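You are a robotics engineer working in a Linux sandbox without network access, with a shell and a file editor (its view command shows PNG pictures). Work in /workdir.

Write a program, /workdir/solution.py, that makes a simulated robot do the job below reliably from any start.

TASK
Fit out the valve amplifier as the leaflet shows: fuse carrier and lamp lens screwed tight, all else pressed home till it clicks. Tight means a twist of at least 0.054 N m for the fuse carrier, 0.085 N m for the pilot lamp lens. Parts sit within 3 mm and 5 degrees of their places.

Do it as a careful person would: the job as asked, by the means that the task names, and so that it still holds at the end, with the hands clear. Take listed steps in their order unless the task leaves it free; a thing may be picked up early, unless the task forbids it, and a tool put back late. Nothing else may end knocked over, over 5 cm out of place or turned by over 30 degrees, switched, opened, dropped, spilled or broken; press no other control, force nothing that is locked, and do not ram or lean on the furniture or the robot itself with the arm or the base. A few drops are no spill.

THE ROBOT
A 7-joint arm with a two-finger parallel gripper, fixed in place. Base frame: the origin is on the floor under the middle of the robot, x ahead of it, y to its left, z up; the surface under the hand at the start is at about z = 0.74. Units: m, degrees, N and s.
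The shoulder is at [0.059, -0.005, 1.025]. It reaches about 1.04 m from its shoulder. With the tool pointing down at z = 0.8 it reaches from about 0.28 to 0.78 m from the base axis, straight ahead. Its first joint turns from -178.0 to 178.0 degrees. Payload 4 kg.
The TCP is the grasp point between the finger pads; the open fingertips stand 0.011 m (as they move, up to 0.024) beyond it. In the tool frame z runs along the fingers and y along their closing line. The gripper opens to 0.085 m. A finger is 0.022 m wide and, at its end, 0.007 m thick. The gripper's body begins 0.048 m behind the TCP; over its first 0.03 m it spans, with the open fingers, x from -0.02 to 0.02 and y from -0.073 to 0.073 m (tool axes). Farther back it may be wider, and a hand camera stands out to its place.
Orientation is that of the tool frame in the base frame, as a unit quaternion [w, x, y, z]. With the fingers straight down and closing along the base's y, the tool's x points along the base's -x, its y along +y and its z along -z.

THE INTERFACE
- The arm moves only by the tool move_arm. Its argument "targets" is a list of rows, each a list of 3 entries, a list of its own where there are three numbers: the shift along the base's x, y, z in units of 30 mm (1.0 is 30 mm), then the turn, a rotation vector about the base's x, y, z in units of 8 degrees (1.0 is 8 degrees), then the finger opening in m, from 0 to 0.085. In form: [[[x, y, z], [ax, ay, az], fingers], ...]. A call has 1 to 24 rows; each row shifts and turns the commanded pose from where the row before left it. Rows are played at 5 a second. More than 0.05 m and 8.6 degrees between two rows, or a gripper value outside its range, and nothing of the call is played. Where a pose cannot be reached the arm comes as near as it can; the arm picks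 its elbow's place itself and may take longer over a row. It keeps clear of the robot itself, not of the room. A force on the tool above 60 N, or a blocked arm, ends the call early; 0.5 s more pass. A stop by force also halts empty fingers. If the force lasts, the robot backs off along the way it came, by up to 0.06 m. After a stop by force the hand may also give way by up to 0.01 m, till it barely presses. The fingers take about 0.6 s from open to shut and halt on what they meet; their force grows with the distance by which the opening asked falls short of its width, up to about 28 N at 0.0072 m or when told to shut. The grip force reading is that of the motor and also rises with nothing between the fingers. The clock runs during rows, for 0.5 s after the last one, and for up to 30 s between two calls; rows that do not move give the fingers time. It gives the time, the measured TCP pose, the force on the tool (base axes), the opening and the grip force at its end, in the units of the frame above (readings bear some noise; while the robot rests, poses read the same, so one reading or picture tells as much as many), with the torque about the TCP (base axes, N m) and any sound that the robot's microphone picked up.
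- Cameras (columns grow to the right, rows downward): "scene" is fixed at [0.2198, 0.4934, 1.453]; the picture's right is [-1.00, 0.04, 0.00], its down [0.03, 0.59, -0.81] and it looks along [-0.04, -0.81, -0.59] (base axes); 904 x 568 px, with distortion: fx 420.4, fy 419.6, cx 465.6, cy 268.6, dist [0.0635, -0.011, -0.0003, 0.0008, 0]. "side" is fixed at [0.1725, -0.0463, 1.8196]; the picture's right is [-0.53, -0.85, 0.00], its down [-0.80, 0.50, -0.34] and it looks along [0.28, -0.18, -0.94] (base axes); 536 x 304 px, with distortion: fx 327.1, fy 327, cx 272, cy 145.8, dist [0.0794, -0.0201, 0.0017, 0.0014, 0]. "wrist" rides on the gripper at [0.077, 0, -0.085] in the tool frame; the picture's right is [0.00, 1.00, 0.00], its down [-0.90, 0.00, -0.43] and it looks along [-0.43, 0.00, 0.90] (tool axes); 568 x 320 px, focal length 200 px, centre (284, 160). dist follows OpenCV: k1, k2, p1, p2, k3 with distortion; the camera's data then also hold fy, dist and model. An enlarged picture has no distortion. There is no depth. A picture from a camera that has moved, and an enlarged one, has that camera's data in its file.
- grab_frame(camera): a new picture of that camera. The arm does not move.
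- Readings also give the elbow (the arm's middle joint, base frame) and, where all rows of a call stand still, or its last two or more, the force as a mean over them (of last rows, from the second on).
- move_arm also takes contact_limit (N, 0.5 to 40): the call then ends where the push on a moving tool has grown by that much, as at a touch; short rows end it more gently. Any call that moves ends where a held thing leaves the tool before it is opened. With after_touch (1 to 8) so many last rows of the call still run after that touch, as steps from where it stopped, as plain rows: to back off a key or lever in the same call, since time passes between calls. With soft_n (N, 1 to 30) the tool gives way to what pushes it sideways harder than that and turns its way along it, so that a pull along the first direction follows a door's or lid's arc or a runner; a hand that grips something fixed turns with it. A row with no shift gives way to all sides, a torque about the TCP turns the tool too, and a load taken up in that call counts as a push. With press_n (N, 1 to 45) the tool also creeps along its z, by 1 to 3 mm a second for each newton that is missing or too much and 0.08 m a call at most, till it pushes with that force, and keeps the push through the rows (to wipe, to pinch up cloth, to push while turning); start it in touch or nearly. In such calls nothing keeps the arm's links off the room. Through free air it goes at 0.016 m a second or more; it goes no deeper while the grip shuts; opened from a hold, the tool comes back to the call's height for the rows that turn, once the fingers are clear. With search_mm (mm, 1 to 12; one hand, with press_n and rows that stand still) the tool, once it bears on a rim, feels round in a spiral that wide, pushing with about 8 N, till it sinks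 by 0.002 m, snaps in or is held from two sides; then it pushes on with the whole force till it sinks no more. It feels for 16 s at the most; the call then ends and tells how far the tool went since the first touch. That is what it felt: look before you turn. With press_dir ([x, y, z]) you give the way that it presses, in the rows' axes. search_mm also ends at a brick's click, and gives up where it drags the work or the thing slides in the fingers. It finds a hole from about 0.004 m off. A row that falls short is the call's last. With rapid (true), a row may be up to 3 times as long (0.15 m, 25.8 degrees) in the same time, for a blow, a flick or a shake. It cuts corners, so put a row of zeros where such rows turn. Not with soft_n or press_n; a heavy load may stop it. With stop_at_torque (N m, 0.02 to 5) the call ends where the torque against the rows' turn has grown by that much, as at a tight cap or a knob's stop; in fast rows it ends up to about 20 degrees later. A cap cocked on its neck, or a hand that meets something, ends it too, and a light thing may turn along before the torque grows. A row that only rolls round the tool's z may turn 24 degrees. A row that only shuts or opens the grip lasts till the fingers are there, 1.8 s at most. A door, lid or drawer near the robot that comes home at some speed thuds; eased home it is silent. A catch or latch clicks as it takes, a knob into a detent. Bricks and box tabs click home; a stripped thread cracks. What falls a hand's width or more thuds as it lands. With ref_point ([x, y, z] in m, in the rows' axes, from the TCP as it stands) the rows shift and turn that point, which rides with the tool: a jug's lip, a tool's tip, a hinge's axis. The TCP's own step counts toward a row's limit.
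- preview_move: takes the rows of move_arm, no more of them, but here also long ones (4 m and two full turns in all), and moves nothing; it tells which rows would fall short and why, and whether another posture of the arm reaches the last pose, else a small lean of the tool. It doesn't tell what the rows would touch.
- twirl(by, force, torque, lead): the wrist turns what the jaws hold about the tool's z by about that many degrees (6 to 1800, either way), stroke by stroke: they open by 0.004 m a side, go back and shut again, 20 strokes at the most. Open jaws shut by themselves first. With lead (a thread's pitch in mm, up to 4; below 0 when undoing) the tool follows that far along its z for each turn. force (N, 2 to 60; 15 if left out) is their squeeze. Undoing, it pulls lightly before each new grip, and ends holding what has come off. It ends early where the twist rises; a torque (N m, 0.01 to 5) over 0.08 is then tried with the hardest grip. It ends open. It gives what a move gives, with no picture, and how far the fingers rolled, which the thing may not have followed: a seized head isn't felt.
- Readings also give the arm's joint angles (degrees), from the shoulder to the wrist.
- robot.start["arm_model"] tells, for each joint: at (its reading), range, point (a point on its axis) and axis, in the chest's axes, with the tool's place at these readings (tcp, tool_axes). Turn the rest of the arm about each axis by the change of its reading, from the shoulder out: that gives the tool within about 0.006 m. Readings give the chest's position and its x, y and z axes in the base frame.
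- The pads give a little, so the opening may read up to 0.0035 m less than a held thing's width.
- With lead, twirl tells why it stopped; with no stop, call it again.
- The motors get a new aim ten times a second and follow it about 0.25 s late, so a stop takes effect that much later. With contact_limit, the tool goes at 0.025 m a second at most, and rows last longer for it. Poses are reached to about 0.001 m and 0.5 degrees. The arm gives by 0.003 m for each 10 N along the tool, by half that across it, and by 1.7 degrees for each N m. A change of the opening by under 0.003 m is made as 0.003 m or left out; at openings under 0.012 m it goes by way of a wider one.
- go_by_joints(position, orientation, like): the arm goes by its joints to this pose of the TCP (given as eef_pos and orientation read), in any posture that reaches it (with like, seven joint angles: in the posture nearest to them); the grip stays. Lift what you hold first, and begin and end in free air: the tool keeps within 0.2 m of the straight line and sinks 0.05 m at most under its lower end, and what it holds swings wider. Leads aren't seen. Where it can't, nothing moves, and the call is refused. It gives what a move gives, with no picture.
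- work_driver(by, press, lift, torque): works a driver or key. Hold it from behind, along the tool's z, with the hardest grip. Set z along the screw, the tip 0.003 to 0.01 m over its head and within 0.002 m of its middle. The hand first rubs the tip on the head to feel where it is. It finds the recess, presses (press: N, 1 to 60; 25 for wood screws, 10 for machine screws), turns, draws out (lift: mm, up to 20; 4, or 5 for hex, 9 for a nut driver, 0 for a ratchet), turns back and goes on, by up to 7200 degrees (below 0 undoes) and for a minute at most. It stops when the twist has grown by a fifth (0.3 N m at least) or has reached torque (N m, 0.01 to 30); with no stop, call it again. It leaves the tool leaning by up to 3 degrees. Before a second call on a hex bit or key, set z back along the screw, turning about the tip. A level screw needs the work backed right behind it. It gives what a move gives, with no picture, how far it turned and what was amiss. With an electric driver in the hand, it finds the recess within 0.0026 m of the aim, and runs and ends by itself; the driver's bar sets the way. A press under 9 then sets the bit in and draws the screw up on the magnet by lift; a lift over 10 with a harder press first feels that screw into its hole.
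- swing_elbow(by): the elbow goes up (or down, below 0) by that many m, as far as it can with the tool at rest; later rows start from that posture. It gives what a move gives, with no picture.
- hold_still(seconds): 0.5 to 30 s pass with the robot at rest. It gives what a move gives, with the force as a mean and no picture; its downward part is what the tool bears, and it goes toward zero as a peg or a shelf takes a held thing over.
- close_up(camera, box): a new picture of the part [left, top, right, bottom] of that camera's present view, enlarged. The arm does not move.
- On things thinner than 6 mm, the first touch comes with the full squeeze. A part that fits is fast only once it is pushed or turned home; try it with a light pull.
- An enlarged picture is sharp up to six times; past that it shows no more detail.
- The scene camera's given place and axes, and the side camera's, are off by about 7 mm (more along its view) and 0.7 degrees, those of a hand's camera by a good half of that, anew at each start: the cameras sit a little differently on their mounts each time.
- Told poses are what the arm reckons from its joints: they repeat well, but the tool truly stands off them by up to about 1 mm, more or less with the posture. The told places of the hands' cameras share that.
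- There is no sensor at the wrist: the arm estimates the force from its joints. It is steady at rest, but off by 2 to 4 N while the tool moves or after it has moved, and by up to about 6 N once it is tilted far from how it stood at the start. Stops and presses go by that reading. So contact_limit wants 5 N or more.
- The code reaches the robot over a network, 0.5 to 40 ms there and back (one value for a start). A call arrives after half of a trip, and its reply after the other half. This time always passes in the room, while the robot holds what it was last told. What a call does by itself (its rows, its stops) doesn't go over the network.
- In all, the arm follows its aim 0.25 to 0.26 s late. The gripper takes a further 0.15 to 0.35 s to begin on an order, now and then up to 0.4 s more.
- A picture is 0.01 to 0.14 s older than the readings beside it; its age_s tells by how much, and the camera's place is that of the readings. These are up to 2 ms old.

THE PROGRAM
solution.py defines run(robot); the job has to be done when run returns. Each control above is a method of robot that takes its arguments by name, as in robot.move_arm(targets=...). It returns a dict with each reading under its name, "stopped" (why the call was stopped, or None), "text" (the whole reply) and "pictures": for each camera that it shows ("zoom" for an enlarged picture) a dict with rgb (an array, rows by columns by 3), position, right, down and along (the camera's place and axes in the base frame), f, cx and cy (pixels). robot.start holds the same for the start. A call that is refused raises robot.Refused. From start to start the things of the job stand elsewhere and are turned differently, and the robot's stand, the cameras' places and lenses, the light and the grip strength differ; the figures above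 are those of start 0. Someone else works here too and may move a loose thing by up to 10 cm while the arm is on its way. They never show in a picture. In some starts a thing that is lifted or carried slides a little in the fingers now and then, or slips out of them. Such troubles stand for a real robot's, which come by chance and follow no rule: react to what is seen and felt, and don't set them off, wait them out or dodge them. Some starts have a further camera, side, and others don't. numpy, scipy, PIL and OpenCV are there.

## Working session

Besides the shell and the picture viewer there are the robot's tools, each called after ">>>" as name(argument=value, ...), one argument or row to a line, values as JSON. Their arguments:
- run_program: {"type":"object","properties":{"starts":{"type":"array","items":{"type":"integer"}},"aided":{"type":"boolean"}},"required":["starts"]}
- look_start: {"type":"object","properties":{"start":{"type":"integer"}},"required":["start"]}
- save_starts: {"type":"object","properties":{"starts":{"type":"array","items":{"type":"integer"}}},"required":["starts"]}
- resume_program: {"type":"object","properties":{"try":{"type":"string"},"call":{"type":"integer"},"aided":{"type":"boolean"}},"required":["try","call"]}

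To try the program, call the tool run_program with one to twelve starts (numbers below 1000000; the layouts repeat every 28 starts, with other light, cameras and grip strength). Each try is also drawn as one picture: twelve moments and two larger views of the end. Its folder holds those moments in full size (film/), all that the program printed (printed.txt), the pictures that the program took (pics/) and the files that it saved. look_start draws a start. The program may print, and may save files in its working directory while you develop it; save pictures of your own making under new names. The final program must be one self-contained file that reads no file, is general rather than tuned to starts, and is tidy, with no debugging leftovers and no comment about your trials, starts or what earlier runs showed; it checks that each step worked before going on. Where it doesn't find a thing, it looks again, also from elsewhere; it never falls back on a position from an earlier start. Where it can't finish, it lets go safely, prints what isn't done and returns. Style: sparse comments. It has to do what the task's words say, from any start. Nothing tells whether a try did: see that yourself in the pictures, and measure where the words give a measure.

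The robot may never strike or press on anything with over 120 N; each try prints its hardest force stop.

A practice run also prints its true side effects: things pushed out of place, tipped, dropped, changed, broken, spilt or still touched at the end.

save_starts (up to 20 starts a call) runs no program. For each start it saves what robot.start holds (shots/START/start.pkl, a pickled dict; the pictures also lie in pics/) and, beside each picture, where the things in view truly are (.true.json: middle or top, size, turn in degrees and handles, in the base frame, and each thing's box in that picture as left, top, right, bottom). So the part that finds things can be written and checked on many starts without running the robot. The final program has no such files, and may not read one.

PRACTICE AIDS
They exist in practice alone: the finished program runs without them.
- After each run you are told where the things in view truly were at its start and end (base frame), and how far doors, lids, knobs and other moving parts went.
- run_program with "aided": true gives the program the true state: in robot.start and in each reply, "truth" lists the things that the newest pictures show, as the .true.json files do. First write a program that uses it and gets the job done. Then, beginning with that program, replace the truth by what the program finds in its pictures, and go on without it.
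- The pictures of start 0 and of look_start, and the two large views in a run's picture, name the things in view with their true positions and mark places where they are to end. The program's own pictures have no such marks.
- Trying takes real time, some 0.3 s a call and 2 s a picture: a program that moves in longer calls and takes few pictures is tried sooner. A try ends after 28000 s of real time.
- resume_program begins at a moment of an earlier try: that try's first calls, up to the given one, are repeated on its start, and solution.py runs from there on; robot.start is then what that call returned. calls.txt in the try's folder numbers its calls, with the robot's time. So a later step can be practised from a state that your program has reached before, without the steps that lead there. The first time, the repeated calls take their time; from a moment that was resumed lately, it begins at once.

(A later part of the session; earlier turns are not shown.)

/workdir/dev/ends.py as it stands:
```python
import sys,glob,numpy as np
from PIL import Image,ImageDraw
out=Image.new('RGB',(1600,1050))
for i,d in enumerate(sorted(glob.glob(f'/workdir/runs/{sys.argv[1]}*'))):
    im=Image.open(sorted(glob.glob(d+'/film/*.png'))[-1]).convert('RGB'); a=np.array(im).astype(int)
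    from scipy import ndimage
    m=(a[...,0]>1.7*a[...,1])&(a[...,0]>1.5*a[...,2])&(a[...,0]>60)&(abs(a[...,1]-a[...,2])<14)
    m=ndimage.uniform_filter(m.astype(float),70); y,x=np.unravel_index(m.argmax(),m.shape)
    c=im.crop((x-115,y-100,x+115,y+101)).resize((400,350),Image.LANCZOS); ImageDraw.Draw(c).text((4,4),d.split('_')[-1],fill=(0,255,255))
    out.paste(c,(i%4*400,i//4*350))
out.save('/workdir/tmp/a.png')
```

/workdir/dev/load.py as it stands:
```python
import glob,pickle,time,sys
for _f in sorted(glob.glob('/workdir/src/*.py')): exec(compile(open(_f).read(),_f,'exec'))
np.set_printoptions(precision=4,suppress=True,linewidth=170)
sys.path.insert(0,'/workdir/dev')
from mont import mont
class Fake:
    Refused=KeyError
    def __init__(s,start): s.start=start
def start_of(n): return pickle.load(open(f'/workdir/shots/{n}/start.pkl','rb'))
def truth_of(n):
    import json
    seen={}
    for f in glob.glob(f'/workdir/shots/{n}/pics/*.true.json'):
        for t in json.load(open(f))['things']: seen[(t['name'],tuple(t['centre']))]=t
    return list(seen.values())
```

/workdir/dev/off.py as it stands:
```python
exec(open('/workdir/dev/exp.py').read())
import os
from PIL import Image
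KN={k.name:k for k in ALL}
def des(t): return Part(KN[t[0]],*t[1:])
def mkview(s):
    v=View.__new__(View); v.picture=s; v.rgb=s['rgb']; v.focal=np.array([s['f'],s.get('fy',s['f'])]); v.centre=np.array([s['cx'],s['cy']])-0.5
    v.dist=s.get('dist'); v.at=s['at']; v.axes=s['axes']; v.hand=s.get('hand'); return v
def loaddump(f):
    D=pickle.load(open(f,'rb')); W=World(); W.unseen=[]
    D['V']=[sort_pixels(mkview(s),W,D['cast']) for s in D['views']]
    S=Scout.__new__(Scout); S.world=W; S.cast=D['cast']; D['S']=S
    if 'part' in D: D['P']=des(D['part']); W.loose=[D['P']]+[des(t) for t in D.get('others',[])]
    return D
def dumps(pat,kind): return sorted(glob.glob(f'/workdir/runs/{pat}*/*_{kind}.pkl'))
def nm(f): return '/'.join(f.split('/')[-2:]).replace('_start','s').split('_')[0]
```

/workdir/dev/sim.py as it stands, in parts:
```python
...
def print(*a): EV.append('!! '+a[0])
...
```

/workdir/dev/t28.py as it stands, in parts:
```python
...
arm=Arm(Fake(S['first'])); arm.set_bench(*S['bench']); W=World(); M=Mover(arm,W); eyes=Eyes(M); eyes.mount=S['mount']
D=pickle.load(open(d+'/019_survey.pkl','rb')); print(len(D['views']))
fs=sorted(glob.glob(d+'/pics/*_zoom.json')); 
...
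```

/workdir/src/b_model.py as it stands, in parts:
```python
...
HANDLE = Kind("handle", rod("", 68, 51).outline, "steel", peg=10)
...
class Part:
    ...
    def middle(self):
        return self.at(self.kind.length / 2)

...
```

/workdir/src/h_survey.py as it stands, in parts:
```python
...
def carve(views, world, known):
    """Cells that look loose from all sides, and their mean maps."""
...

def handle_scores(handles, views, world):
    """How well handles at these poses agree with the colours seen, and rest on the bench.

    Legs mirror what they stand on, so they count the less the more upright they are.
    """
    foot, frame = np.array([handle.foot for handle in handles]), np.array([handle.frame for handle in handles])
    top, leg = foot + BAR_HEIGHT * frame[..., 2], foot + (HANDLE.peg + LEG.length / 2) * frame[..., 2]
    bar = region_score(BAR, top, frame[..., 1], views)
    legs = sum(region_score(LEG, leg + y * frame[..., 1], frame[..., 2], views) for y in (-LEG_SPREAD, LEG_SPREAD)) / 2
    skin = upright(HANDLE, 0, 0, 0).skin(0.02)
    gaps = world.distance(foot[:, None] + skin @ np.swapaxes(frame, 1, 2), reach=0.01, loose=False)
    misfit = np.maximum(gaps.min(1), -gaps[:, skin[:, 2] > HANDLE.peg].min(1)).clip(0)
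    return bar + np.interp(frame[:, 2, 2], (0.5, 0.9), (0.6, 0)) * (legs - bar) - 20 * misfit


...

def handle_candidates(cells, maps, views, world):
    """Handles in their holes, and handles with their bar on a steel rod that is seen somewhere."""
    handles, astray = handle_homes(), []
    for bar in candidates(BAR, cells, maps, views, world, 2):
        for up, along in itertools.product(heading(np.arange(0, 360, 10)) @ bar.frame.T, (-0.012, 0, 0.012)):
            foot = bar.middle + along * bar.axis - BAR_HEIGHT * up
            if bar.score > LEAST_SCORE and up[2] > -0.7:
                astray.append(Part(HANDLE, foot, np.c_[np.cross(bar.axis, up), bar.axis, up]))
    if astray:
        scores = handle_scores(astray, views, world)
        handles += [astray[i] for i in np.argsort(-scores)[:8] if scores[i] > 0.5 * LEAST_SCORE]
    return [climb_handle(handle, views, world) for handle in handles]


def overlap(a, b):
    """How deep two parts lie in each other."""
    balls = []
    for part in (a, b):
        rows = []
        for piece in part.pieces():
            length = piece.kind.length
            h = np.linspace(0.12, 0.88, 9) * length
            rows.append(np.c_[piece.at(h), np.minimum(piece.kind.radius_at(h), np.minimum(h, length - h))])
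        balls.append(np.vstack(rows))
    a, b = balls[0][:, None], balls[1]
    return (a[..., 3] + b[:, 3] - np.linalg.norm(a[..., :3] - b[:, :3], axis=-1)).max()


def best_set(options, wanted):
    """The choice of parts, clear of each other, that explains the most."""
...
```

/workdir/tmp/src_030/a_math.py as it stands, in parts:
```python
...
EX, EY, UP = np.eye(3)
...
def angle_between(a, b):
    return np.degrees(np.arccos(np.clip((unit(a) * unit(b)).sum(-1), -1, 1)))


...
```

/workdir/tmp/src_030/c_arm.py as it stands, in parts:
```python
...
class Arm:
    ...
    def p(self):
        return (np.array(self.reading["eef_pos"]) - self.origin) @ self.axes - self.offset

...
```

```bash
cd /workdir; python3 dev/ends.py 030; ls runs | tail -14; cat dev/exp.py | head -60
```

```text
029_start123
029_start125
030_start1008
030_start1027
030_start1029
030_start1033
030_start123456
030_start250001
030_start400022
030_start5024
030_start654322
030_start800010
030_start900027
030_start999990
exec(open('/workdir/dev/load.py').read())
SHOTS=[]
def brief(arm,tag=''):
    r=arm.reading
    skip=('time','eef_pos','orientation','force','ft_torque','width','grasp_force','joint angles','elbow','joints allow','chest','mean force')
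    extra=[l for l in r['text'].split('\n') if not l.startswith(skip)]
    print(tag,r['time'],(arm.p*1000).round(1),'F',arm.force.round(1),'T',r['ft_torque'],'w',r['width'],r['grasp_force'],'J',np.round(r['joint angles']).astype(int),extra or '')
def keep(v,tag=''):
    v.tag=tag; SHOTS.append(dict(v.picture,tag=tag,at=v.at,axes=v.axes,hand=getattr(v,'hand',None))); return v
def save(): pickle.dump(SHOTS,open('shots.pkl','wb'))
def fixed_zoom(arm,point,zoom=6,cam='scene'):
    pic=arm.robot.start['pictures'][cam] if 'pictures' in arm.robot.start and cam in arm.robot.start['pictures'] else START['pictures'][cam]
    v=View(pic,arm); size=np.array(v.rgb.shape[1::-1]); half=size/2/zoom
    m=np.clip(v.project(point),half,size-half)
    v=View(arm.robot.close_up(camera=cam,box=np.r_[m-half,m+half].tolist())['pictures']['zoom'],arm); v.hand=arm.p,arm.r,arm.width
    return v
def things(arm,truth,name):
    return [dict(t,c=(np.array(t['centre'])-arm.origin)@arm.axes) for t in truth if name in t['name']]
def loadviews(path):
    out=[]
    for s in pickle.load(open(path,'rb')):
        v=View.__new__(View); v.picture=s; v.rgb=s['rgb']; v.focal=np.array([s['f'],s.get('fy',s['f'])]); v.centre=np.array([s['cx'],s['cy']])-0.5
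        v.dist=s.get('dist'); v.at=s['at']; v.axes=s['axes']; v.tag=s['tag']; v.hand=s.get('hand'); v.on_hand=True; out.append(v)
    return out
class DevRobot:
    """Fills in what a resumed start lacks."""
    def __init__(s,robot,n):
        s.robot=robot; st=start_of(n); s.start=dict(st); s.start.update({k:v for k,v in robot.start.items() if k!='pictures'}); s.first=st
    def __getattr__(s,k): return getattr(s.robot,k)
def setup(robot,n=0,cal=None):
    st=start_of(n); arm=Arm(Fake(st)); w=World(); M=Mover(arm,w); eyes=Eyes(M); arm.robot=DevRobot(robot,n); arm.robot.start['chest position']=st['chest position']; arm.reading=robot.start
    o,yaw,eyes.mount=pickle.load(open(cal or f'/workdir/dev/cal{n}.pkl','rb')); arm.set_bench(o,yaw); arm.opening=min(arm.width,0.085)
    return arm,eyes,w,M
class X:
    def __init__(s,robot,n=0):
        s.arm,s.eyes,s.W,s.M=setup(robot,n)
    def T(s,p,r,tag=''):
        p=np.array(p); s.M.travel(p,r); brief(s.arm,tag)
    def show(s,tag,zoom=4,spin=0,off=0.025):
        arm=s.arm; v=View(arm.robot.first['pictures']['scene'],arm)
        p=v.at+v.axes[:,2]*0.40; z=v.axes[:,1]; x=turn(z,spin)@v.axes[:,2]; r=np.array([x,np.cross(z,x),z]).T
        s.T(p,r,'show'); arm.call('hold_still',seconds=0.5); keep(fixed_zoom(arm,p+off*z,zoom),tag)
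    def tr(s,name,near=None):
        T={}
        for cam in ('wrist','scene'):
            for t in things(s.arm,s.arm.robot.grab_frame(camera=cam).get('truth',[]),name): T[tuple(t['centre'])]=t
        for t in T.values():
            if near is None or np.linalg.norm(t['c'][:2]-near[:2])<0.05: print('   TRUTH',t['name'],(t['c']*1000).round(1),'tilt',t['tilt'],'yaw',t['yaw'],t['foot_top_z'],{k:v for k,v in t.items() if k not in('name','c','tilt','yaw','foot_top_z','centre','size','box')})
    def pick(s,xy,tipz,w,az,tag,open_=0.022,lift=0.04):
        arm=s.arm; r=hand_axes(az,0); arm.opening=min(w+open_,0.085); z=tipz+tip_reach(w)
        s.T([*xy,z+0.06],r,'above '+tag); arm.call('hold_still',seconds=0.5)
        keep(s.eyes.wrist(np.array([*xy,tipz]),0.07),tag)
        arm.line(np.array([*xy,z]),step=0.02); brief(arm,'down')
        arm.fingers(0.0); brief(arm,'shut')
        arm.shift(lift*UP,step=0.015); brief(arm,'up'); keep(s.eyes.wrist(arm.p-0.02*UP,0.08),'held')
    def press(s,n,rows=10,**k):
        s.arm.play([s.arm.row()]*rows,press_n=n,press_dir=[0,0,-1],**k); brief(s.arm,f'press{n}{k}')
ALL=[HANDLE,HANDLE,BULB,FUSE,LENS]+[CREAM_KNOB]*2+[BLACK_KNOB]*3+[SMALL]*3+[SHIELD]*3+[RECTIFIER]+[POWER]*2
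TN={HANDLE:'bow',BULB:'bulb',FUSE:'fuse',LENS:'lens',CREAM_KNOB:'knob',BLACK_KNOB:'knob',SMALL:'small',SHIELD:'shield',RECTIFIER:'rect',POWER:'power'}
def desc(p): return f"{p.kind.name[:11]:11s} {(p.middle*1000).round(1)} az {bearing(p.axis):4.0f} tilt {angle_between(p.axis,UP):5.1f} sc {p.score:.2f}"
```

View /workdir/tmp/a.png

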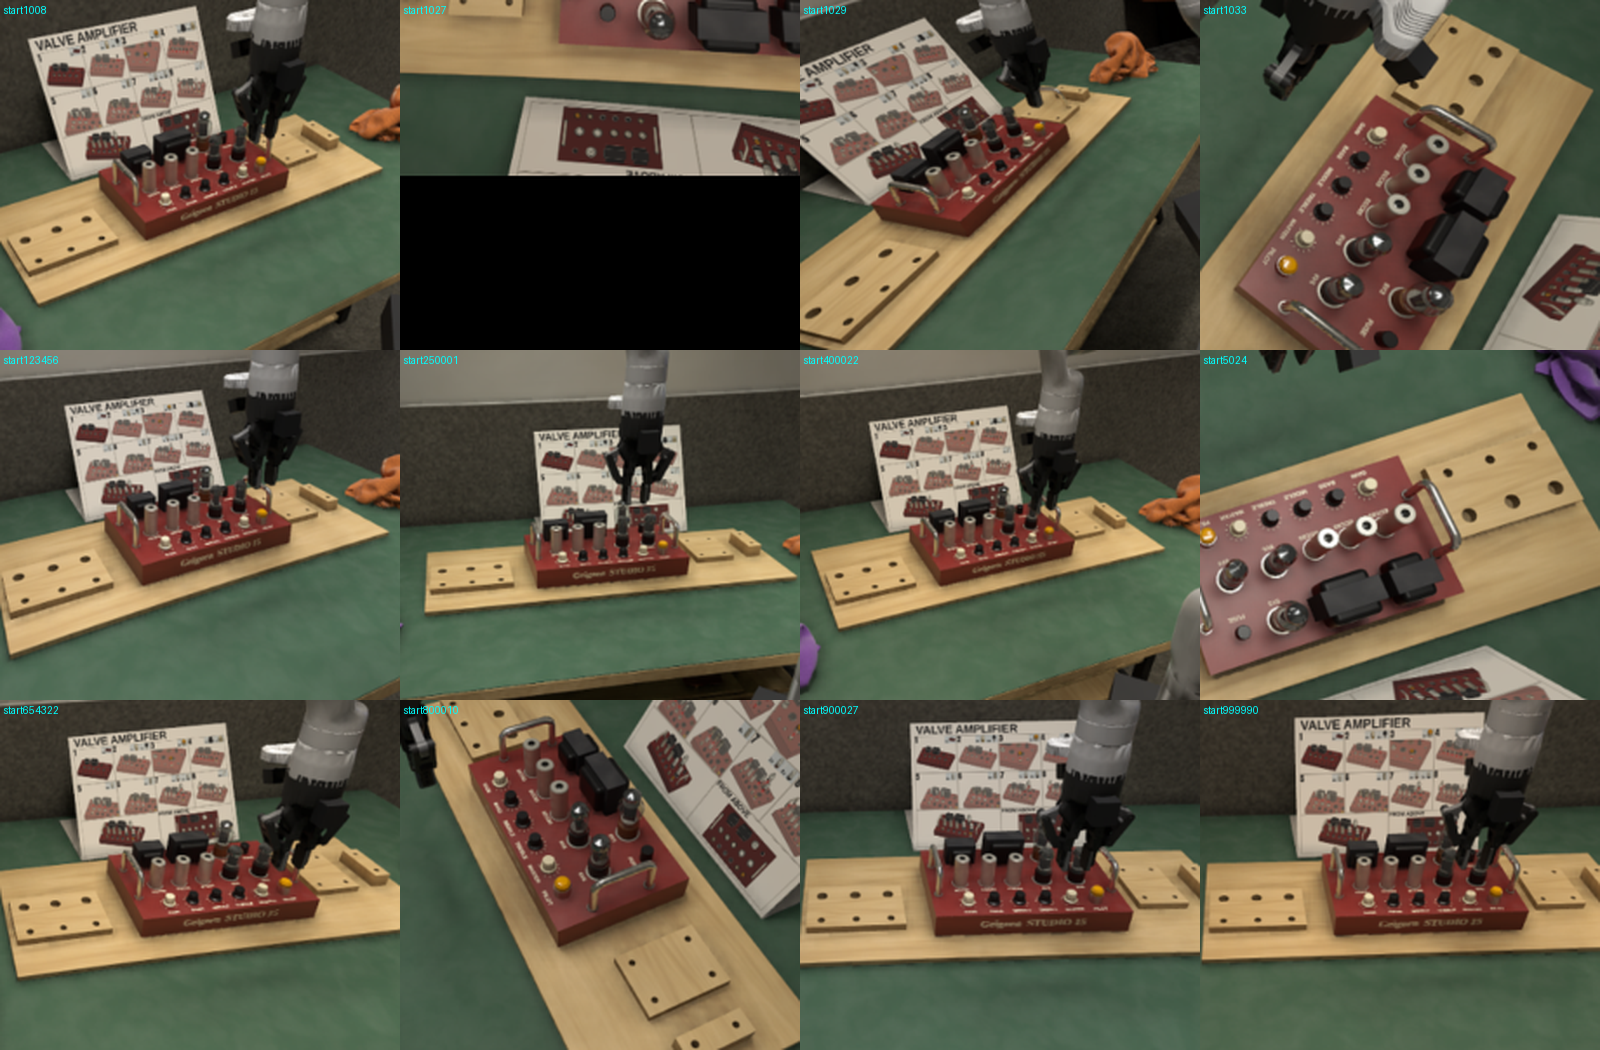

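```bash
cd /workdir; ls runs/*/*_survey.pkl | wc -l; ls runs/*/*_survey.pkl | sed 's/runs\///; s/_survey.pkl//' | tr '\n' ' '; echo; cat dev/t48.py; df -h /workdir | tail -1; cat /tmp/bash_jobs.1000/c5241ca4bd6b/rc; tail -n 4 tmp/a.txt tmp/b.txt
```

```text
101
015_start10/003 015_start10/006 015_start10/009 015_start10/012 015_start10/015 015_start10/018 015_start10/045 015_start10/076 015_start10/079 015_start10/082 015_start10/091 015_start10/098 015_start10/099 016_start0/011 016_start2/013 016_start8/011 017_start11/001 017_start13/007 017_start13/008 017_start3/001 017_start4/018 017_start4/059 017_start5/001 017_start5/035 017_start5/065 017_start6/046 017_start6/086 017_start6/089 017_start6/095 017_start6/098 017_start6/101 017_start7/001 017_start7/055 018_start1/001 018_start10/001 018_start2/001 018_start2/011 018_start28/001 018_start28/019 018_start31/001 018_start32/001 018_start33/001 018_start33/058 018_start33/077 018_start33/084 018_start33/085 018_start33/090 018_start33/092 018_start34/001 018_start35/001 018_start35/018 018_start39/001 018_start41/001 018_start41/014 018_start41/021 018_start41/022 018_start41/027 018_start41/030 018_start41/031 018_start41/033 018_start41/036 018_start41/038 018_start41/067 018_start9/001 018_start9/007 018_start9/034 019_start56/001 019_start57/001 019_start57/050 019_start58/001 019_start59/001 019_start60/001 019_start60/081 019_start61/001 019_start62/001 019_start63/001 019_start63/031 019_start63/069 019_start63/071 019_start63/082 019_start63/106 019_start64/001 019_start66/001 019_start68/001 019_start69/001 019_start69/008 022_start20/001 022_start20/002 022_start20/008 022_start20/012 022_start23/001 022_start24/001 024_start19/001 024_start19/018 024_start23/001 027_start4/041 027_start9/045 029_start121/001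 029_start123/001 029_start125/001 029_start125/008 
"""standing handles: colour climb"""
exec(open('/workdir/dev/off.py').read())
import re
FS=[]
for L in sorted(glob.glob('/workdir/runs/01[89]*/log.txt')+glob.glob('/workdir/runs/022*/log.txt')):
    for m in re.finditer(r'examine #(\d+) handle +\[ *(2[45]\d|3[01]\d)\.\d* +(1\d|2\d)\.\d* +7[89]',open(L).read()):
        f=glob.glob(os.path.dirname(L)+f'/{int(m[1]):03d}_examine.pkl')
        if f: FS.append(f[0])
def err(h,T):
    if h.frame[:,1]@T.frame[:,1]<0: h=Part(HANDLE,h.foot,h.frame*[-1,-1,1])
    return np.r_[(h.at(BAR_HEIGHT)-T.at(BAR_HEIGHT))/MM,rotvec(h.frame@T.frame.T)]
def truth(D): return min((h for h in HOLDERS if h.kind is HANDLE),key=lambda h:np.linalg.norm(h.foot-D['P'].foot))
if __name__=='__main__':
  print(len(FS)); ch=np.random.default_rng(0); E=[]
  for f in FS[::2]:
    D=loaddump(f); W=D['S'].world; T=truth(D); s0=handle_scores([T],D['V'],W)[0]
    P=swung(T,ch.uniform(-15,15),ch.uniform(-.01,.01)).moved(np.array([ch.choice([-1,1])*0.008,0,0.004]))
    t=time.time(); b=climb_handle(P,D['V'],W); E.append(err(b,T))
    print(nm(f),f'{s0:.2f} start {handle_scores([P],D["V"],W)[0]:.2f} end {b.score:.2f}',E[-1].round(1),round(time.time()-t,1))
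/dev/vda        252G   13G   69G  16% /
==> tmp/a.txt <==
019s63/107 home 0.22 [-1.6  1.8 -2.4  0.   0.  -1.1]   free 0.22 [-1.6  1.7 -2.3  0.   0.  -1.1] 19
019s64/082 home 0.32 [ 0.  -0.  -0.5 -0.  -0.  -0.3]   free 0.32 [ 0.  -0.  -0.5 -0.  -0.  -0.3] 22
019s66/074 home 0.32 [ 0.1 -0.4 -0.1  0.   0.   0.5]   free 0.32 [ 0.1 -0.4 -0.1  0.   0.   0.5] 21
019s68/082 home 0.30 [ 0.1  0.3  1.1  0.  -0.  -0.6]   free 0.30 [ 0.2  0.3  1.2  0.  -0.  -0.6] 21

==> tmp/b.txt <==
019s64/078 home 0.29 [ 0.  -0.3 -0.2 -0.  -0.  -0.5]   free 0.29 [ 0.  -0.3 -0.2 -0.  -0.  -0.5] 20
019s66/070 home 0.27 [ 0.2  0.   0.2 -0.  -0.   0.2]   free 0.27 [ 0.1  0.   0.1 -0.  -0.   0.2] 22
019s68/078 home 0.26 [ 0.1  0.4  1.3  0.  -0.  -0.5]   free 0.26 [-0.2  0.4 -1.5  0.  -0.  -0.4] 22
019s69/079 home 0.27 [ 0.2 -0.5 -0.1 -0.  -0.  -0.4]   free 0.27 [ 0.2 -0.5 -0.1 -0.  -0.  -0.4] 22cat: /tmp/bash_jobs.1000/c5241ca4bd6b/rc: No such file or directory
```

```bash
cd /workdir; cat src/b_model.py; cat src/g_fit.py
```

```text
# ---------------------------------------------------------------- the kit, in millimetres where whole

TABLE, BOARD, DECK = 0.740, 0.754, 0.804
DECK_HALF = (0.180, 0.105)
DIALS = np.array([[x, -0.072, DECK] for x in (-0.115, -0.067, -0.019, 0.029, 0.077)])
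LABELS = DIALS[[0, -1]] - 0.0235 * EY

BLOCKS = {  # x, y and z ranges
    "table": (-665, 720, -420, 385, 690, 740),
    "board": (-428, 428, -154, 154, 730, 754),
    "rack": (-418, -230, -83, 33, 750, 768),
    "handle block": (233, 327, -43, 83, 750, 767),
    "bulb block": (368, 402, -33, 63, 750, 783),
    "wall": (-1500, 1500, 385, 600, 0, 2000),
    "shelf": (-1200, -675, -600, 400, 0, 2000),
}
CHASSIS = {
    "chassis": (-180, 180, -105, 105, 750, 804),
    "big core": (-55, 23, 50, 91, 800, 863),
    "big bells": (-48, 16, 32, 106, 800, 856),
    "small core": (-146, -75, 50, 91, 800, 851),
    "small bells": (-138, -82, 36, 104, 800, 846),
}
POSTS = [(x / MM, -72, 4, 815) for x in DIALS[:, 0]] + [(x, -12, 12.5, 820) for x in (-118, -66, -14)]  # x, y, r, top
POSTS += [(46, -8, 16, 808.3), (112, -8, 16, 808.3), (66, 66, 16, 808.3), (124, -72, 8.5, 809), (122, 66, 9.5, 809)]

FINISHES = {  # what a pixel counts for: as it is, if loose, dark, pale, orange; and the finish's shine
    "black": (-1.0, 1.0, 1.0, 0.0, -0.8, 0.0),
    "cream": (-0.8, 0.3, -0.2, 1.5, -0.3, 0.5),
    "ceramic": (-0.8, 0.9, 0.0, 0.9, -0.5, 0.0),
    "steel": (-0.8, 0.3, 0.7, 1.5, -0.3, 0.85),
    "hollow": (-0.6, 0.3, 1.0, 1.0, -0.3, 0.0),
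    "glass": (-0.8, 0.4, 1.4, 0.8, -0.3, 0.0),
    "getter": (-0.9, 0.5, 1.4, 0.8, -0.3, 0.4),
    "pins": (-0.2, 0.0, 0.6, 0.8, 0.3, 0.0),
    "mirror": (-0.4, 0.3, 0.6, 0.8, -0.2, 1.0),
    "orange": (-1.0, 0.6, -0.3, 0.0, 1.8, 0.0),
}


@dataclass(eq=False)
class Kind:
    """A turned part."""
    name: str
    outline: tuple  # (height, radius, finish up to the next point), from the middle of the foot to the top
    mark: str  # the finish that tells it from others
    grips: tuple = ()  # ranges of height where the fingers may take it
    peg: float = 0  # length that goes into a hole
    rings: tuple = ()  # (height, radius) of discs seen through the glass

    def __post_init__(self):
        self.heights, self.radii = np.array([row[:2] for row in self.outline], float).T * MM
        self.length, self.radius, self.peg = self.heights.max(), self.radii.max(), self.peg * MM
        self.finishes = [row[2] for row in self.outline[:-1]]
        self.sides = np.hypot(np.diff(self.heights), np.diff(self.radii))
        self.normals = np.c_[np.diff(self.heights), -np.diff(self.radii)] / self.sides[:, None]
        self.drums = []
        for a, b, r in zip(self.heights[:-1], self.heights[1:], np.maximum(self.radii[:-1], self.radii[1:])):
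            if b > a and self.drums and abs(r - self.drums[-1][2]) < 1.2 * MM:
                self.drums[-1] = self.drums[-1][0], b, max(r, self.drums[-1][2])
            elif b > a:
                self.drums.append((a, b, r))

    def radius_at(self, height):
        return np.interp(height, self.heights[1:-1], self.radii[1:-1])


def knob(colour):
    outline = (0, 0, colour), (0, 12, colour), (3, 12, colour), (5, 9.4, colour), (19, 8.7, colour), (19, 0)
    return Kind(colour + " knob", outline, colour, ((5.5, 19),))


def rod(name, length, radius):
    return Kind(name, ((0, 0, "steel"), (0, radius, "steel"), (length, radius, "steel"), (length, 0)), "steel")


BULB = Kind("pilot bulb", ((0, 0, "pins"), (0, 4, "pins"), (8, 4, "cream"), (8.5, 6, "cream"), (22, 6, "cream"),
                           (25.3, 3.6, "cream"), (25.7, 0)), "cream", ((9, 22),), 8)
FUSE = Kind("fuse carrier", ((0, 0, "steel"), (1.3, 3.1, "steel"), (5, 3.2, "ceramic"), (22.5, 3.2, "steel"),
                             (27.5, 3.2, "black"), (27.5, 9.2, "black"), (43.6, 9.2, "black"), (43.6, 0)),
            "ceramic", ((28, 43.5),), 27)
LENS = Kind("lamp lens", ((0, 0, "hollow"), (0, 12.3, "mirror"), (17, 12.3, "mirror"), (17, 11.2, "orange"),
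                          (24, 11.2, "orange"), (28.3, 8, "orange"), (30, 0)), "orange", ((0.5, 16.5),))
CREAM_KNOB, BLACK_KNOB = knob("cream"), knob("black")
SMALL = Kind("small valve", ((0, 0, "pins"), (0, 6.3, "pins"), (6, 6.3, "pins"), (7, 10.4, "glass"),
                             (44, 10.4, "getter"), (48, 10.1, "getter"), (53, 5.8, "getter"), (55, 0)),
             "getter", ((8, 47),), 6, ((14, 8), (39.5, 8)))
SHIELD = Kind("valve shield", ((0, 0, "hollow"), (0, 13.9, "steel"), (58.5, 13.9, "steel"), (60, 12, "steel"),
                               (60, 5.5, "black"), (60, 0)), "steel", ((1, 58),))
OCTAL = (0, 0, "pins"), (0, 3.7, "pins"), (3.5, 3.7, "pins"), (3.5, 9.7, "pins")
POWER = Kind("power valve", (*OCTAL, (12.5, 9.7, "black"), (12.5, 15.9, "black"), (31, 15.9, "black"),
                             (31, 14.5, "glass"), (67.5, 14.5, "getter"), (73, 14, "getter"), (80, 8.5, "getter"),
                             (83, 0)), "black", ((13, 30.5), (31.5, 71)), 12.5, ((39.5, 12), (67, 12)))
RECTIFIER = Kind("rectifier", (*OCTAL, (12.5, 9.7, "orange"), (12.5, 15.9, "orange"), (30.5, 15.9, "orange"),
                               (30.5, 14.5, "glass"), (39, 15.5, "glass"), (61, 19.5, "glass"), (71, 17.5, "glass"),
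                               (80, 13, "glass"), (85.5, 12.6, "getter"), (91, 12.3, "getter"), (95, 7.5, "getter"),
                               (97, 0)), "orange", ((13, 30), (56, 66), (80, 91)), 12.5, ((39.5, 12), (75, 12)))
BAR, LEG, PEG = rod("bar", 70, 6), rod("leg", 42, 6), rod("peg", 10, 3.7)
HANDLE = Kind("handle", rod("", 68, 51).outline, "steel", peg=10)
BAR_HEIGHT, LEG_SPREAD = 0.0625, 0.045


@dataclass(eq=False)
class Part:
    kind: Kind
    foot: np.ndarray
    frame: np.ndarray  # its z runs from foot to top; a handle's bar lies along its y
    score: float = 0.0

    @classmethod
    def about(cls, kind, middle, axis, score=0.0):
        return cls(kind, middle - axis * kind.length / 2, frame_along(axis), score)

    @property
    def axis(self):
        return self.frame[:, 2]

    @property
    def middle(self):
        return self.at(self.kind.length / 2)

    def at(self, height):
        return self.foot + np.asarray(height)[..., None] * self.axis

    def carried(self, p, r):
        """The part as it lies when the frame that it is given in takes that pose."""
        return Part(self.kind, p + r @ self.foot, r @ self.frame, self.score)

    def seen_from(self, p, r):
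        return self.carried(-p @ r, r.T)

    def moved(self, shift, spin=(0, 0, 0)):
        r = Rotation.from_rotvec(spin).as_matrix()
        return self.carried(self.middle + shift - r @ self.middle, r)

    def pieces(self):
        """The turned parts that it consists of."""
        if self.kind is not HANDLE:
            return [self]
        pieces = [Part.about(BAR, BAR_HEIGHT * UP, EY)]
        pieces += [Part(kind, np.array([0, y, z]), np.eye(3)) for y in (-LEG_SPREAD, LEG_SPREAD)
                   for kind, z in ((LEG, HANDLE.peg), (PEG, 0))]
        return [piece.carried(self.foot, self.frame) for piece in pieces]

    def drums(self):
        stretch = {BAR: 0.016}
        return [(piece.at((a + b) / 2), piece.axis, (b - a) / 2 + stretch.get(piece.kind, 0), radius)
                for piece in self.pieces() for a, b, radius in piece.kind.drums]

    def skin(self, spacing=0.005):
        """Points on its surface."""
        points = []
        for piece in self.pieces():
            kind = piece.kind
            heights = np.r_[kind.heights + 1e-6, kind.heights - 1e-6, np.arange(0, kind.length, spacing)]
            heights = np.unique(heights.clip(0, kind.length))
            ring = heading(np.arange(0, 360, 30)) @ piece.frame.T
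            points.append(piece.at(heights)[:, None] + kind.radius_at(heights)[:, None, None] * ring)
        return np.vstack(points).reshape(-1, 3)


def upright(kind, x, y, z):
    return Part(kind, np.array([x, y, z]) * MM, np.eye(3))


HOLDERS = [upright(BULB, 385, -15, 775), upright(FUSE, 385, 45, 756)]
HOLDERS += [upright(kind, x, y, z) for x in (-258, -324, -390)
            for kind, y, z in ((SMALL, -64, 762), (POWER, 6, 755.5), (RECTIFIER, 6, 755.5))]
HOLDERS += [upright(HANDLE, x, 20, 758) for x in (250, 310)]


@dataclass(eq=False)
class Seat:
    label: str
    home: Part
    rim: float  # height of the foot where a part that is off centre is held up
    clear: float  # height of the foot over all that stands on the seat
    torque: float = 0  # to screw it with

    def __post_init__(self):
        self.on_chassis = self.home.foot


def stands_in(part, seat):
    return (part.kind is seat.home.kind and np.linalg.norm((part.foot - seat.home.foot)[:2]) < 0.004
            and angle_between(part.axis, UP) < 6 and part.foot[2] < seat.rim - 0.0015)


SEATS = [Seat("PILOT", upright(BULB, 124, -72, 801), 0.809, 0.809),
         Seat("FUSE", upright(FUSE, 122, 66, 782), 0.809, 0.809, 0.08),
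         Seat("PILOT", upright(LENS, 124, -72, 804), 0.811, 0.827, 0.12)]
SEATS += [Seat(f"dial {i + 1}", upright(BLACK_KNOB if 0 < i < 4 else CREAM_KNOB, x / MM, -72, 806), 0.815, 0.815)
          for i, x in enumerate(DIALS[:, 0])]
SEATS += [Seat(f"ECC83 {i + 1}", upright(kind, x, -12, z), rim, clear)
          for kind, z, rim, clear in ((SMALL, 805, 0.814, 0.820), (SHIELD, 804, 0.820, 0.860))
          for i, x in enumerate((-118, -66, -14))]
SEATS += [Seat(label, upright(kind, x, y, 796), 0.8083, 0.8083) for label, kind, x, y in
          (("5Y3", RECTIFIER, 66, 66), ("left 6V6", POWER, 46, -8), ("right 6V6", POWER, 112, -8))]
SEATS += [Seat(side + " grommets", upright(HANDLE, x, 0, 796), 0.806, 0.806)
          for side, x in (("left", -166), ("right", 166))]


# ---------------------------------------------------------------- fitting a part's shape to pictures


@functools.lru_cache(maxsize=None)
def samples(kind, count=260):
    """Points spread over a part and over a halo round it, with normals, in the part's frame."""
    edges = np.r_[0, np.cumsum(kind.sides)]
    fine = np.linspace(0, edges[-1], 2000, endpoint=False)
    area = np.cumsum(np.interp(fine, edges, kind.radii))
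    s = np.interp((np.arange(count) + 0.5) / count * area[-1], area, fine)
    side = np.searchsorted(edges, s) - 1
    finishes = np.array(kind.finishes)[side]
    radius = np.interp(s, edges, kind.radii) * np.where(finishes == "glass", 0.5, 1)
    around = heading(np.arange(count) * 137.508)
    points = radius[:, None] * around + np.interp(s, edges, kind.heights)[:, None] * UP
    normals = kind.normals[side, :1] * around + kind.normals[side, 1:] * UP

    corners = np.c_[kind.radii, kind.heights]
    slopes = np.radians(np.r_[np.linspace(-85, -15, 30), np.zeros(60), np.linspace(15, 85, 30)])
    outward = np.c_[np.cos(slopes), np.sin(slopes)]
    base = corners[(outward @ corners.T).argmax(1)]
    base[30:90, 1] = np.linspace(0, kind.length, 60)
    base[30:90, 0] = np.max([kind.radius_at(base[30:90, 1] + d * MM) for d in (-2, 0, 2)], 0)
    base += 2.5 * MM * outward
    halo = base[:, :1] * around[:120] + base[:, 1:] * UP
    halo_normals = outward[:, :1] * around[:120] + outward[:, 1:] * UP
    return (np.c_[np.vstack([points, halo]), np.ones(count + 120)].T.astype(np.float32),
            np.vstack([normals, halo_normals]).T.astype(np.float32),
            np.array([FINISHES[name] for name in finishes], np.float32), finishes == kind.mark)


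def region_score(kind, middle, axis, views):
    """How well the colours in the views agree with the part at each of these poses, from -1 to 1."""
    points, normals, finish, marked = samples(kind)
    n = len(finish)
    frame, foot = frame_along(axis), middle - axis * kind.length / 2
    rising = frame[:, 2].astype(np.float32) @ normals[:, :n]
    total, weight, mark, mark_weight = np.zeros((4, len(middle)))
    for view in views:
        some = np.flatnonzero(view.inside(view.project(middle), -5))
        if not len(some):
            continue
        lens = np.array([[view.focal[0], 0, view.centre[0]], [0, view.focal[1], view.centre[1]], [0, 0, 1]])
        pose = np.concatenate([frame[some], (foot[some] - view.at)[..., None]], -1)
        u, v, z = np.moveaxis((lens @ view.axes.T @ pose).astype(np.float32) @ points, 1, 0)
        u, v = u / z, v / z
        seen = cv2.remap(view.room, u, v, cv2.INTER_NEAREST) > z
        maps = cv2.remap(view.maps, u, v, cv2.INTER_LINEAR)
        sight = unit(view.at - middle[some]).astype(np.float32)
        facing = (sight[:, None] @ frame[some].astype(np.float32))[:, 0] @ normals
        area = np.maximum(facing[:, :n], 0)
        mirrors_ground = 2 * area * rising[some] < sight[:, 2:] - 0.25
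        area *= 1 - finish[:, 5] * mirrors_ground
        rim = np.maximum(1 - np.abs(facing[:, n:]) / 0.35, 0) * seen[:, n:]
        area *= seen[:, :n] / (area.sum(1, keepdims=True) + 1e-6)
        value = area * (finish[:, 0] + np.einsum("hnc,nc->hn", maps[:, :n], finish[:, 1:5]))
        share = area.sum(1)
        total[some] += value.sum(1) - 0.8 * share * (rim * maps[:, n:, 0]).sum(1) / (rim.sum(1) + 0.5)
        weight[some] += np.sqrt(share)
        mark[some] += value @ marked
        mark_weight[some] += area @ marked
    return 0.7 * total / np.maximum(weight + 0.3, 2.0) + 0.3 * mark / (mark_weight + 0.4 * marked.mean())


def holes_for(kind):
    """Where the foot of such a part is when it stands in something, and how much higher it may be."""
    return ([(part.foot, 0) for part in HOLDERS if part.kind is kind]
            + [(seat.home.foot, seat.rim - seat.home.foot[2]) for seat in SEATS if seat.home.kind is kind])


def rest_gaps(kind, middle, axis, world, spacing=0.007):
    """How far the part at each pose hovers over the bench, on its lower and its higher side, and sinks in."""
    heights = np.r_[kind.heights[1:-1], np.arange(spacing, kind.length - MM, spacing)]
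    radii = np.r_[kind.radii[1:-1], kind.radius_at(heights[len(kind.radii) - 2:])]
    down = unit(axis * axis[:, 2:] - UP + 1e-4 * EX)
    rings = np.stack([down, -down, np.cross(axis, down), np.cross(down, axis)], 1)
    spokes = (heights - kind.length / 2)[:, None, None] * axis[:, None, None] + radii[:, None, None] * rings[:, None]
    gaps = world.distance(middle[:, None, None] + spokes, reach=0.012, loose=False).reshape(len(middle), -1)
    ahead = (spokes * unit(axis * [1, 1, 0] + 1e-4 * EX)[:, None, None]).sum(-1).reshape(gaps.shape)
    sides = np.array([np.where(sign * ahead > -0.1 * kind.length, gaps, 0.012).min(1) for sign in (-1, 1)])
    low_end = middle - axis * np.sign(axis[:, 2:]) * kind.length / 2
    for hole, play in holes_for(kind):
        upright = (np.abs(axis[:, 2]) if play and kind is SMALL else axis[:, 2]) > 0.95
        held = upright & (np.linalg.norm(low_end[:, :2] - hole[:2], axis=1) < 0.005)
        rise = low_end[held, 2] - hole[2]
        sides[:, held] = rise - rise.clip(0, play)
    return np.maximum(sides.min(0), 0), np.maximum(sides.max(0), 0), np.maximum(-sides.min(0), 0)


def climb(score, middle, axis, shift, tilt, rounds, tries=24):
    """Improves several poses at once by trying others near them."""
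    chance = np.random.default_rng(0)
    rows = np.arange(len(middle))
    for k in range(rounds):
        scale = 0.2 ** (k / (rounds - 1)) * chance.choice([0, 0.5, 1, 1], (len(middle), tries, 2))
        scale[:, 0] = 0
        middles = middle[:, None] + shift * scale[..., :1] * chance.normal(size=(len(middle), tries, 3))
        axes = unit(axis[:, None] + np.radians(tilt) * scale[..., 1:] * chance.normal(size=middles.shape))
        scores = score(middles.reshape(-1, 3), axes.reshape(-1, 3)).reshape(-1, tries)
        best = scores.argmax(1)
        middle, axis, scores = middles[rows, best], axes[rows, best], scores[rows, best]
    return middle, axis, scores


def resting_score(kind, views, world):
    def score(middle, axis):
        hover, teeter, sink = (np.clip(gap / MM - 0.5, 0, None) for gap in rest_gaps(kind, middle, axis, world))
        misfit = 0.02 * np.minimum(hover, 8) + 0.012 * np.minimum(teeter, 5) + 0.04 * sink
        return region_score(kind, middle, axis, views) - misfit
    return score


def visible_edges(part, view, spacing):
    """Points and tangents of the part's contour and rims as the view sees them."""
    kind, frame = part.kind, part.frame
    eye = (view.at - part.foot) @ frame
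    points, tangents = [], []
    for i, (radial, axial) in enumerate(kind.normals):
        if radial > 0.3 and kind.finishes[i] != "pins":
            count = max(1, round(kind.sides[i] / spacing))
            t = (np.arange(count) + 0.5) / count
            r, h = (x[i] + t * (x[i + 1] - x[i]) for x in (kind.radii, kind.heights))
            cosine = (r - axial * (eye[2] - h) / radial) / max(np.hypot(*eye[:2]), 1e-6)
            r, h, cosine = (x[np.abs(cosine) < 1] for x in (r, h, cosine))
            for sign in (-1, 1):
                out = heading(bearing(eye) + sign * np.degrees(np.arccos(cosine)))
                points.append(r[:, None] * out + h[:, None] * UP)
                tangents.append(radial * UP - axial * out)
    rims = [(h * MM, r * MM, None) for h, r in kind.rings]
    rims += [(kind.heights[i], kind.radii[i], i) for i in range(1, len(kind.sides)) if kind.grips]
    for h, r, i in rims:
        count = round(2 * np.pi * r / spacing)
        out = heading(np.arange(count) * 360 / count)
        ring = r * out + h * UP
        sight = unit(eye - ring)
        if i is None:
            shown = np.arange(count) % 2 == 0
        else:
            before, after = ((sight * (normal[0] * out + normal[1] * UP)).sum(1) for normal in kind.normals[i - 1:][:2])
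            sharp = kind.normals[i - 1] @ kind.normals[i] < 0.75 or kind.finishes[i - 1] != kind.finishes[i]
            shown = (np.maximum(before, after) > 0) & (sharp | (np.minimum(before, after) < 0))
            shown &= not kind.finishes[i - 1] == kind.finishes[i] == "pins"
        points.append(ring[shown])
        tangents.append(np.cross(UP, out)[shown])
    points, tangents = (np.vstack([np.zeros((0, 3)), *x]) for x in (points, tangents))
    path = points[:, None] + unit(eye - points)[:, None] * np.arange(0.002, kind.length, 0.002)[:, None]
    side = np.clip(np.searchsorted(kind.heights, path[..., 2]) - 1, 0, len(kind.sides) - 1)
    solid = np.array([{"glass": 0.5, "pins": 0.4}.get(name, 1.0) for name in kind.finishes])[side]
    within = np.hypot(path[..., 0], path[..., 1]) < solid * kind.radius_at(path[..., 2]) - 0.4 * MM
    free = ~(within & (path[..., 2] > 0) & (path[..., 2] < kind.length - MM)).any(1)
    return part.foot + points[free] @ frame.T, tangents[free] @ frame.T


def edge_profiles(part, view, moves, offsets, others):
    """For each edge point, the edge strength across it, and how far each move shifts it that way."""
    points, tangents = map(np.vstack, zip(*[visible_edges(piece, view, 0.0016) for piece in part.pieces()]))
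    pixels = view.project(points)
    depth = (points - view.at) @ view.axes[:, 2]
    shown = view.inside(pixels, 4)
    column, row = np.round(pixels[shown]).astype(int).T
    shown[shown] = (view.depth[row, column] > depth[shown] - 0.004) & ~view.hidden[row, column]
    path = points[:, None] + unit(view.at - points)[:, None] * np.arange(0.004, 0.1, 0.005)[:, None]
    shown &= distance_to(others, path).min(1) > -MM
    if shown.sum() < 5:
        return np.zeros((0, len(offsets))), np.zeros((0, len(moves)))
    points, tangents, pixels = points[shown], tangents[shown], pixels[shown]
    scale = (view.focal[0] / depth[shown])[:, None]
    along = unit(view.project(points + 1e-4 * tangents) - pixels)
    across = along[:, ::-1] * [1, -1]
    strip = 0
    for step in np.linspace(-0.6, 0.6, 5) * MM:
        grid = (pixels + step * scale * along)[:, None] + offsets[:, None] * (scale * across)[:, None]
        strip = strip + cv2.remap(view.soft, *cv2.split(grid.astype(np.float32)), cv2.INTER_CUBIC,
                                  borderMode=cv2.BORDER_REPLICATE) / 5
    slope = np.gradient(strip, axis=1) / ((offsets[1] - offsets[0]) * scale[..., None])
    strength = np.linalg.norm(slope, axis=-1) + np.linalg.norm(slope - slope.mean(-1, keepdims=True), axis=-1)
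    strength /= ndimage.maximum_filter1d(strength, 15, axis=1) + 0.25
    shifts = [view.project(points + 1e-3 * (shift + np.cross(spin, points - part.middle))) - pixels
              for shift, spin in moves]
    return strength, np.stack([(d * across).sum(1) for d in shifts], 1) / scale * 1e3


def snap_to_edges(part, views, shifts=np.eye(3), spins=None, reach=2.0, others=()):
    """The part moved, along these shifts and about these axes, till its edges lie on those seen."""
    chance = np.random.default_rng(0)
    offsets = np.arange(-60, 61) * 0.1 * MM
    lever = max(part.kind.length * 0.4, part.kind.radius)
    others = [other for other in others if other is not part and np.linalg.norm(other.middle - part.middle) < 0.16]
    for spread in (reach / 2, 0.25):
        axes = part.frame.T[:3 if part.kind is HANDLE else 2] if spins is None else spins
        moves = [(shift * MM, np.zeros(3)) for shift in shifts] + [(np.zeros(3), a * MM / lever) for a in axes]
        strength, effect = map(np.vstack, zip(*[edge_profiles(part, v, moves, offsets, others) for v in views]))
        if len(strength) < 12:
            return replace(part, score=0.0)
        best, rows = np.zeros(len(moves)), np.arange(len(strength))
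        for size in np.geomspace(spread, 0.04, 12):
            smooth = ndimage.gaussian_filter1d(strength, max(size * 3, 0.5), axis=1)
            trials = best + size * chance.normal(size=(400, len(moves)))
            place = np.clip((trials @ effect.T - offsets[0]) / (offsets[1] - offsets[0]) + 0.5, 0, len(offsets) - 1)
            scores = smooth[rows, place.astype(int)].mean(1)
            best = trials[np.argsort(-scores)[:12]].mean(0)
        part = part.moved(*np.tensordot(best, np.array(moves), 1))
    return replace(part, score=scores.max() - strength.mean())


def colours_at(view, points):
    """The log colours that the view shows at a grid of points; None where the bench hides them."""
    u, v = cv2.split(view.project(points).astype(np.float32))
    shown = cv2.remap(view.room, u, v, cv2.INTER_NEAREST) > (points - view.at) @ view.axes[:, 2]
    return cv2.remap(log_colour(view), u, v, cv2.INTER_LINEAR) - view.cast if shown.mean() > 0.7 else None


def closed_on_top(shield, views):
    """How plainly the closed end, a ring that mirrors the mat round a hole, is at the top and not at the foot."""
    total = 0
    rings = np.array([4, 7, 9, 10.5])[:, None, None] * MM * heading(np.arange(0, 360, 10)) @ shield.frame.T
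    for sign, end in ((1, shield.at(shield.kind.length)), (-1, shield.foot)):
        view = max(views, key=lambda view: sign * unit(view.at - end) @ shield.axis)
        colours = colours_at(view, end + rings)
        if sign * unit(view.at - end) @ shield.axis > 0.2 and colours is not None:
            step, face = np.median(colours[1] - colours[0], 0), np.vstack(colours[1:])
            green = max(np.median(face[:, 1] - face[:, 0]) - 0.03, 0)
            closed = step.mean() + 3.5 * step.std() + 4 * green - 0.5 * face.mean(1).std() - 0.2
            total += sign * 0.7 * np.clip(closed, -0.3, 0.4)
    return total


def pins_at_foot(valve, views):
    """How plainly the fine stripes of the pins are at the foot and not at the top."""
    total, heights = 0, np.arange(1, 5.6, 0.5) * MM
    for sign, end in ((1, valve.at(heights)), (-1, valve.at(valve.kind.length - heights))):
        stripes = []
        for view in views:
            across = np.arange(-5.5, 5.6, 0.25)[:, None] * MM * unit(np.cross(valve.axis, view.at - valve.middle))
            colours = colours_at(view, end[:, None] + across)
            if colours is not None:
                light = colours.mean((0, 2))
                stripes.append(np.median(np.abs(light[4:] + light[:-4] - 2 * light[2:-2])))
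        if stripes:
            total += sign * 2 * np.clip(np.mean(stripes) - 0.09, -0.05, 0.1)
    return total


END_TESTS = {SHIELD: closed_on_top, SMALL: pins_at_foot}
```

```bash
cd /workdir; cat > dev/t50.py <<'E'
"""survey dumps: handles found by the old and the new search"""
exec(open('/workdir/dev/off.py').read())
import re
old=open('/workdir/tmp/src_030/h_survey.py').read()
old=old[old.index('def handle_scores'):old.index('def overlap')]
for n in ('handle_scores','climb_handle','handle_candidates'): old=old.replace(n,'old_'+n)
exec(old)
FS=sorted(glob.glob('/workdir/runs/*/*_survey.pkl'))
for f in FS[int(sys.argv[1])::2]:
    try:
        D=loaddump(f); W=D['S'].world; known=[des(t) for t in D['fitted']]; wanted=[KN[n] for n in D['wanted']]
        if HANDLE not in wanted: continue
        cells,maps=carve(D['V'],W,known); free=np.flatnonzero(~(maps[:,0]-maps[:,1:].sum(1)>0.6))
        out=[]
        for fn in (old_handle_candidates,handle_candidates):
            t=time.time(); o=fn(cells[free],maps[free],D['V'],W); o=[p for p in o if all(overlap(p,k)<0.005 for k in known)]
            b=best_set(o,[HANDLE]*4); out.append(' '.join(f"[{p.middle[0]*1e3:.0f},{p.middle[1]*1e3:.0f},{p.middle[2]*1e3:.0f} t{angle_between(p.axis,UP):.0f} {p.score:.2f}]" for p in sorted(b,key=lambda p:-p.score)))
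        print(nm(f),wanted.count(HANDLE),out[0],'|',out[1],round(time.time()-t),flush=True)
    except Exception as e: print(nm(f),'ERR',repr(e)[:60],flush=True)
E
sleep 60; (python3 dev/t50.py 0 > tmp/a.txt 2>&1 &  python3 dev/t50.py 1 > tmp/b.txt 2>&1; wait); sort tmp/a.txt tmp/b.txt | wc -l
```

```text
101
```

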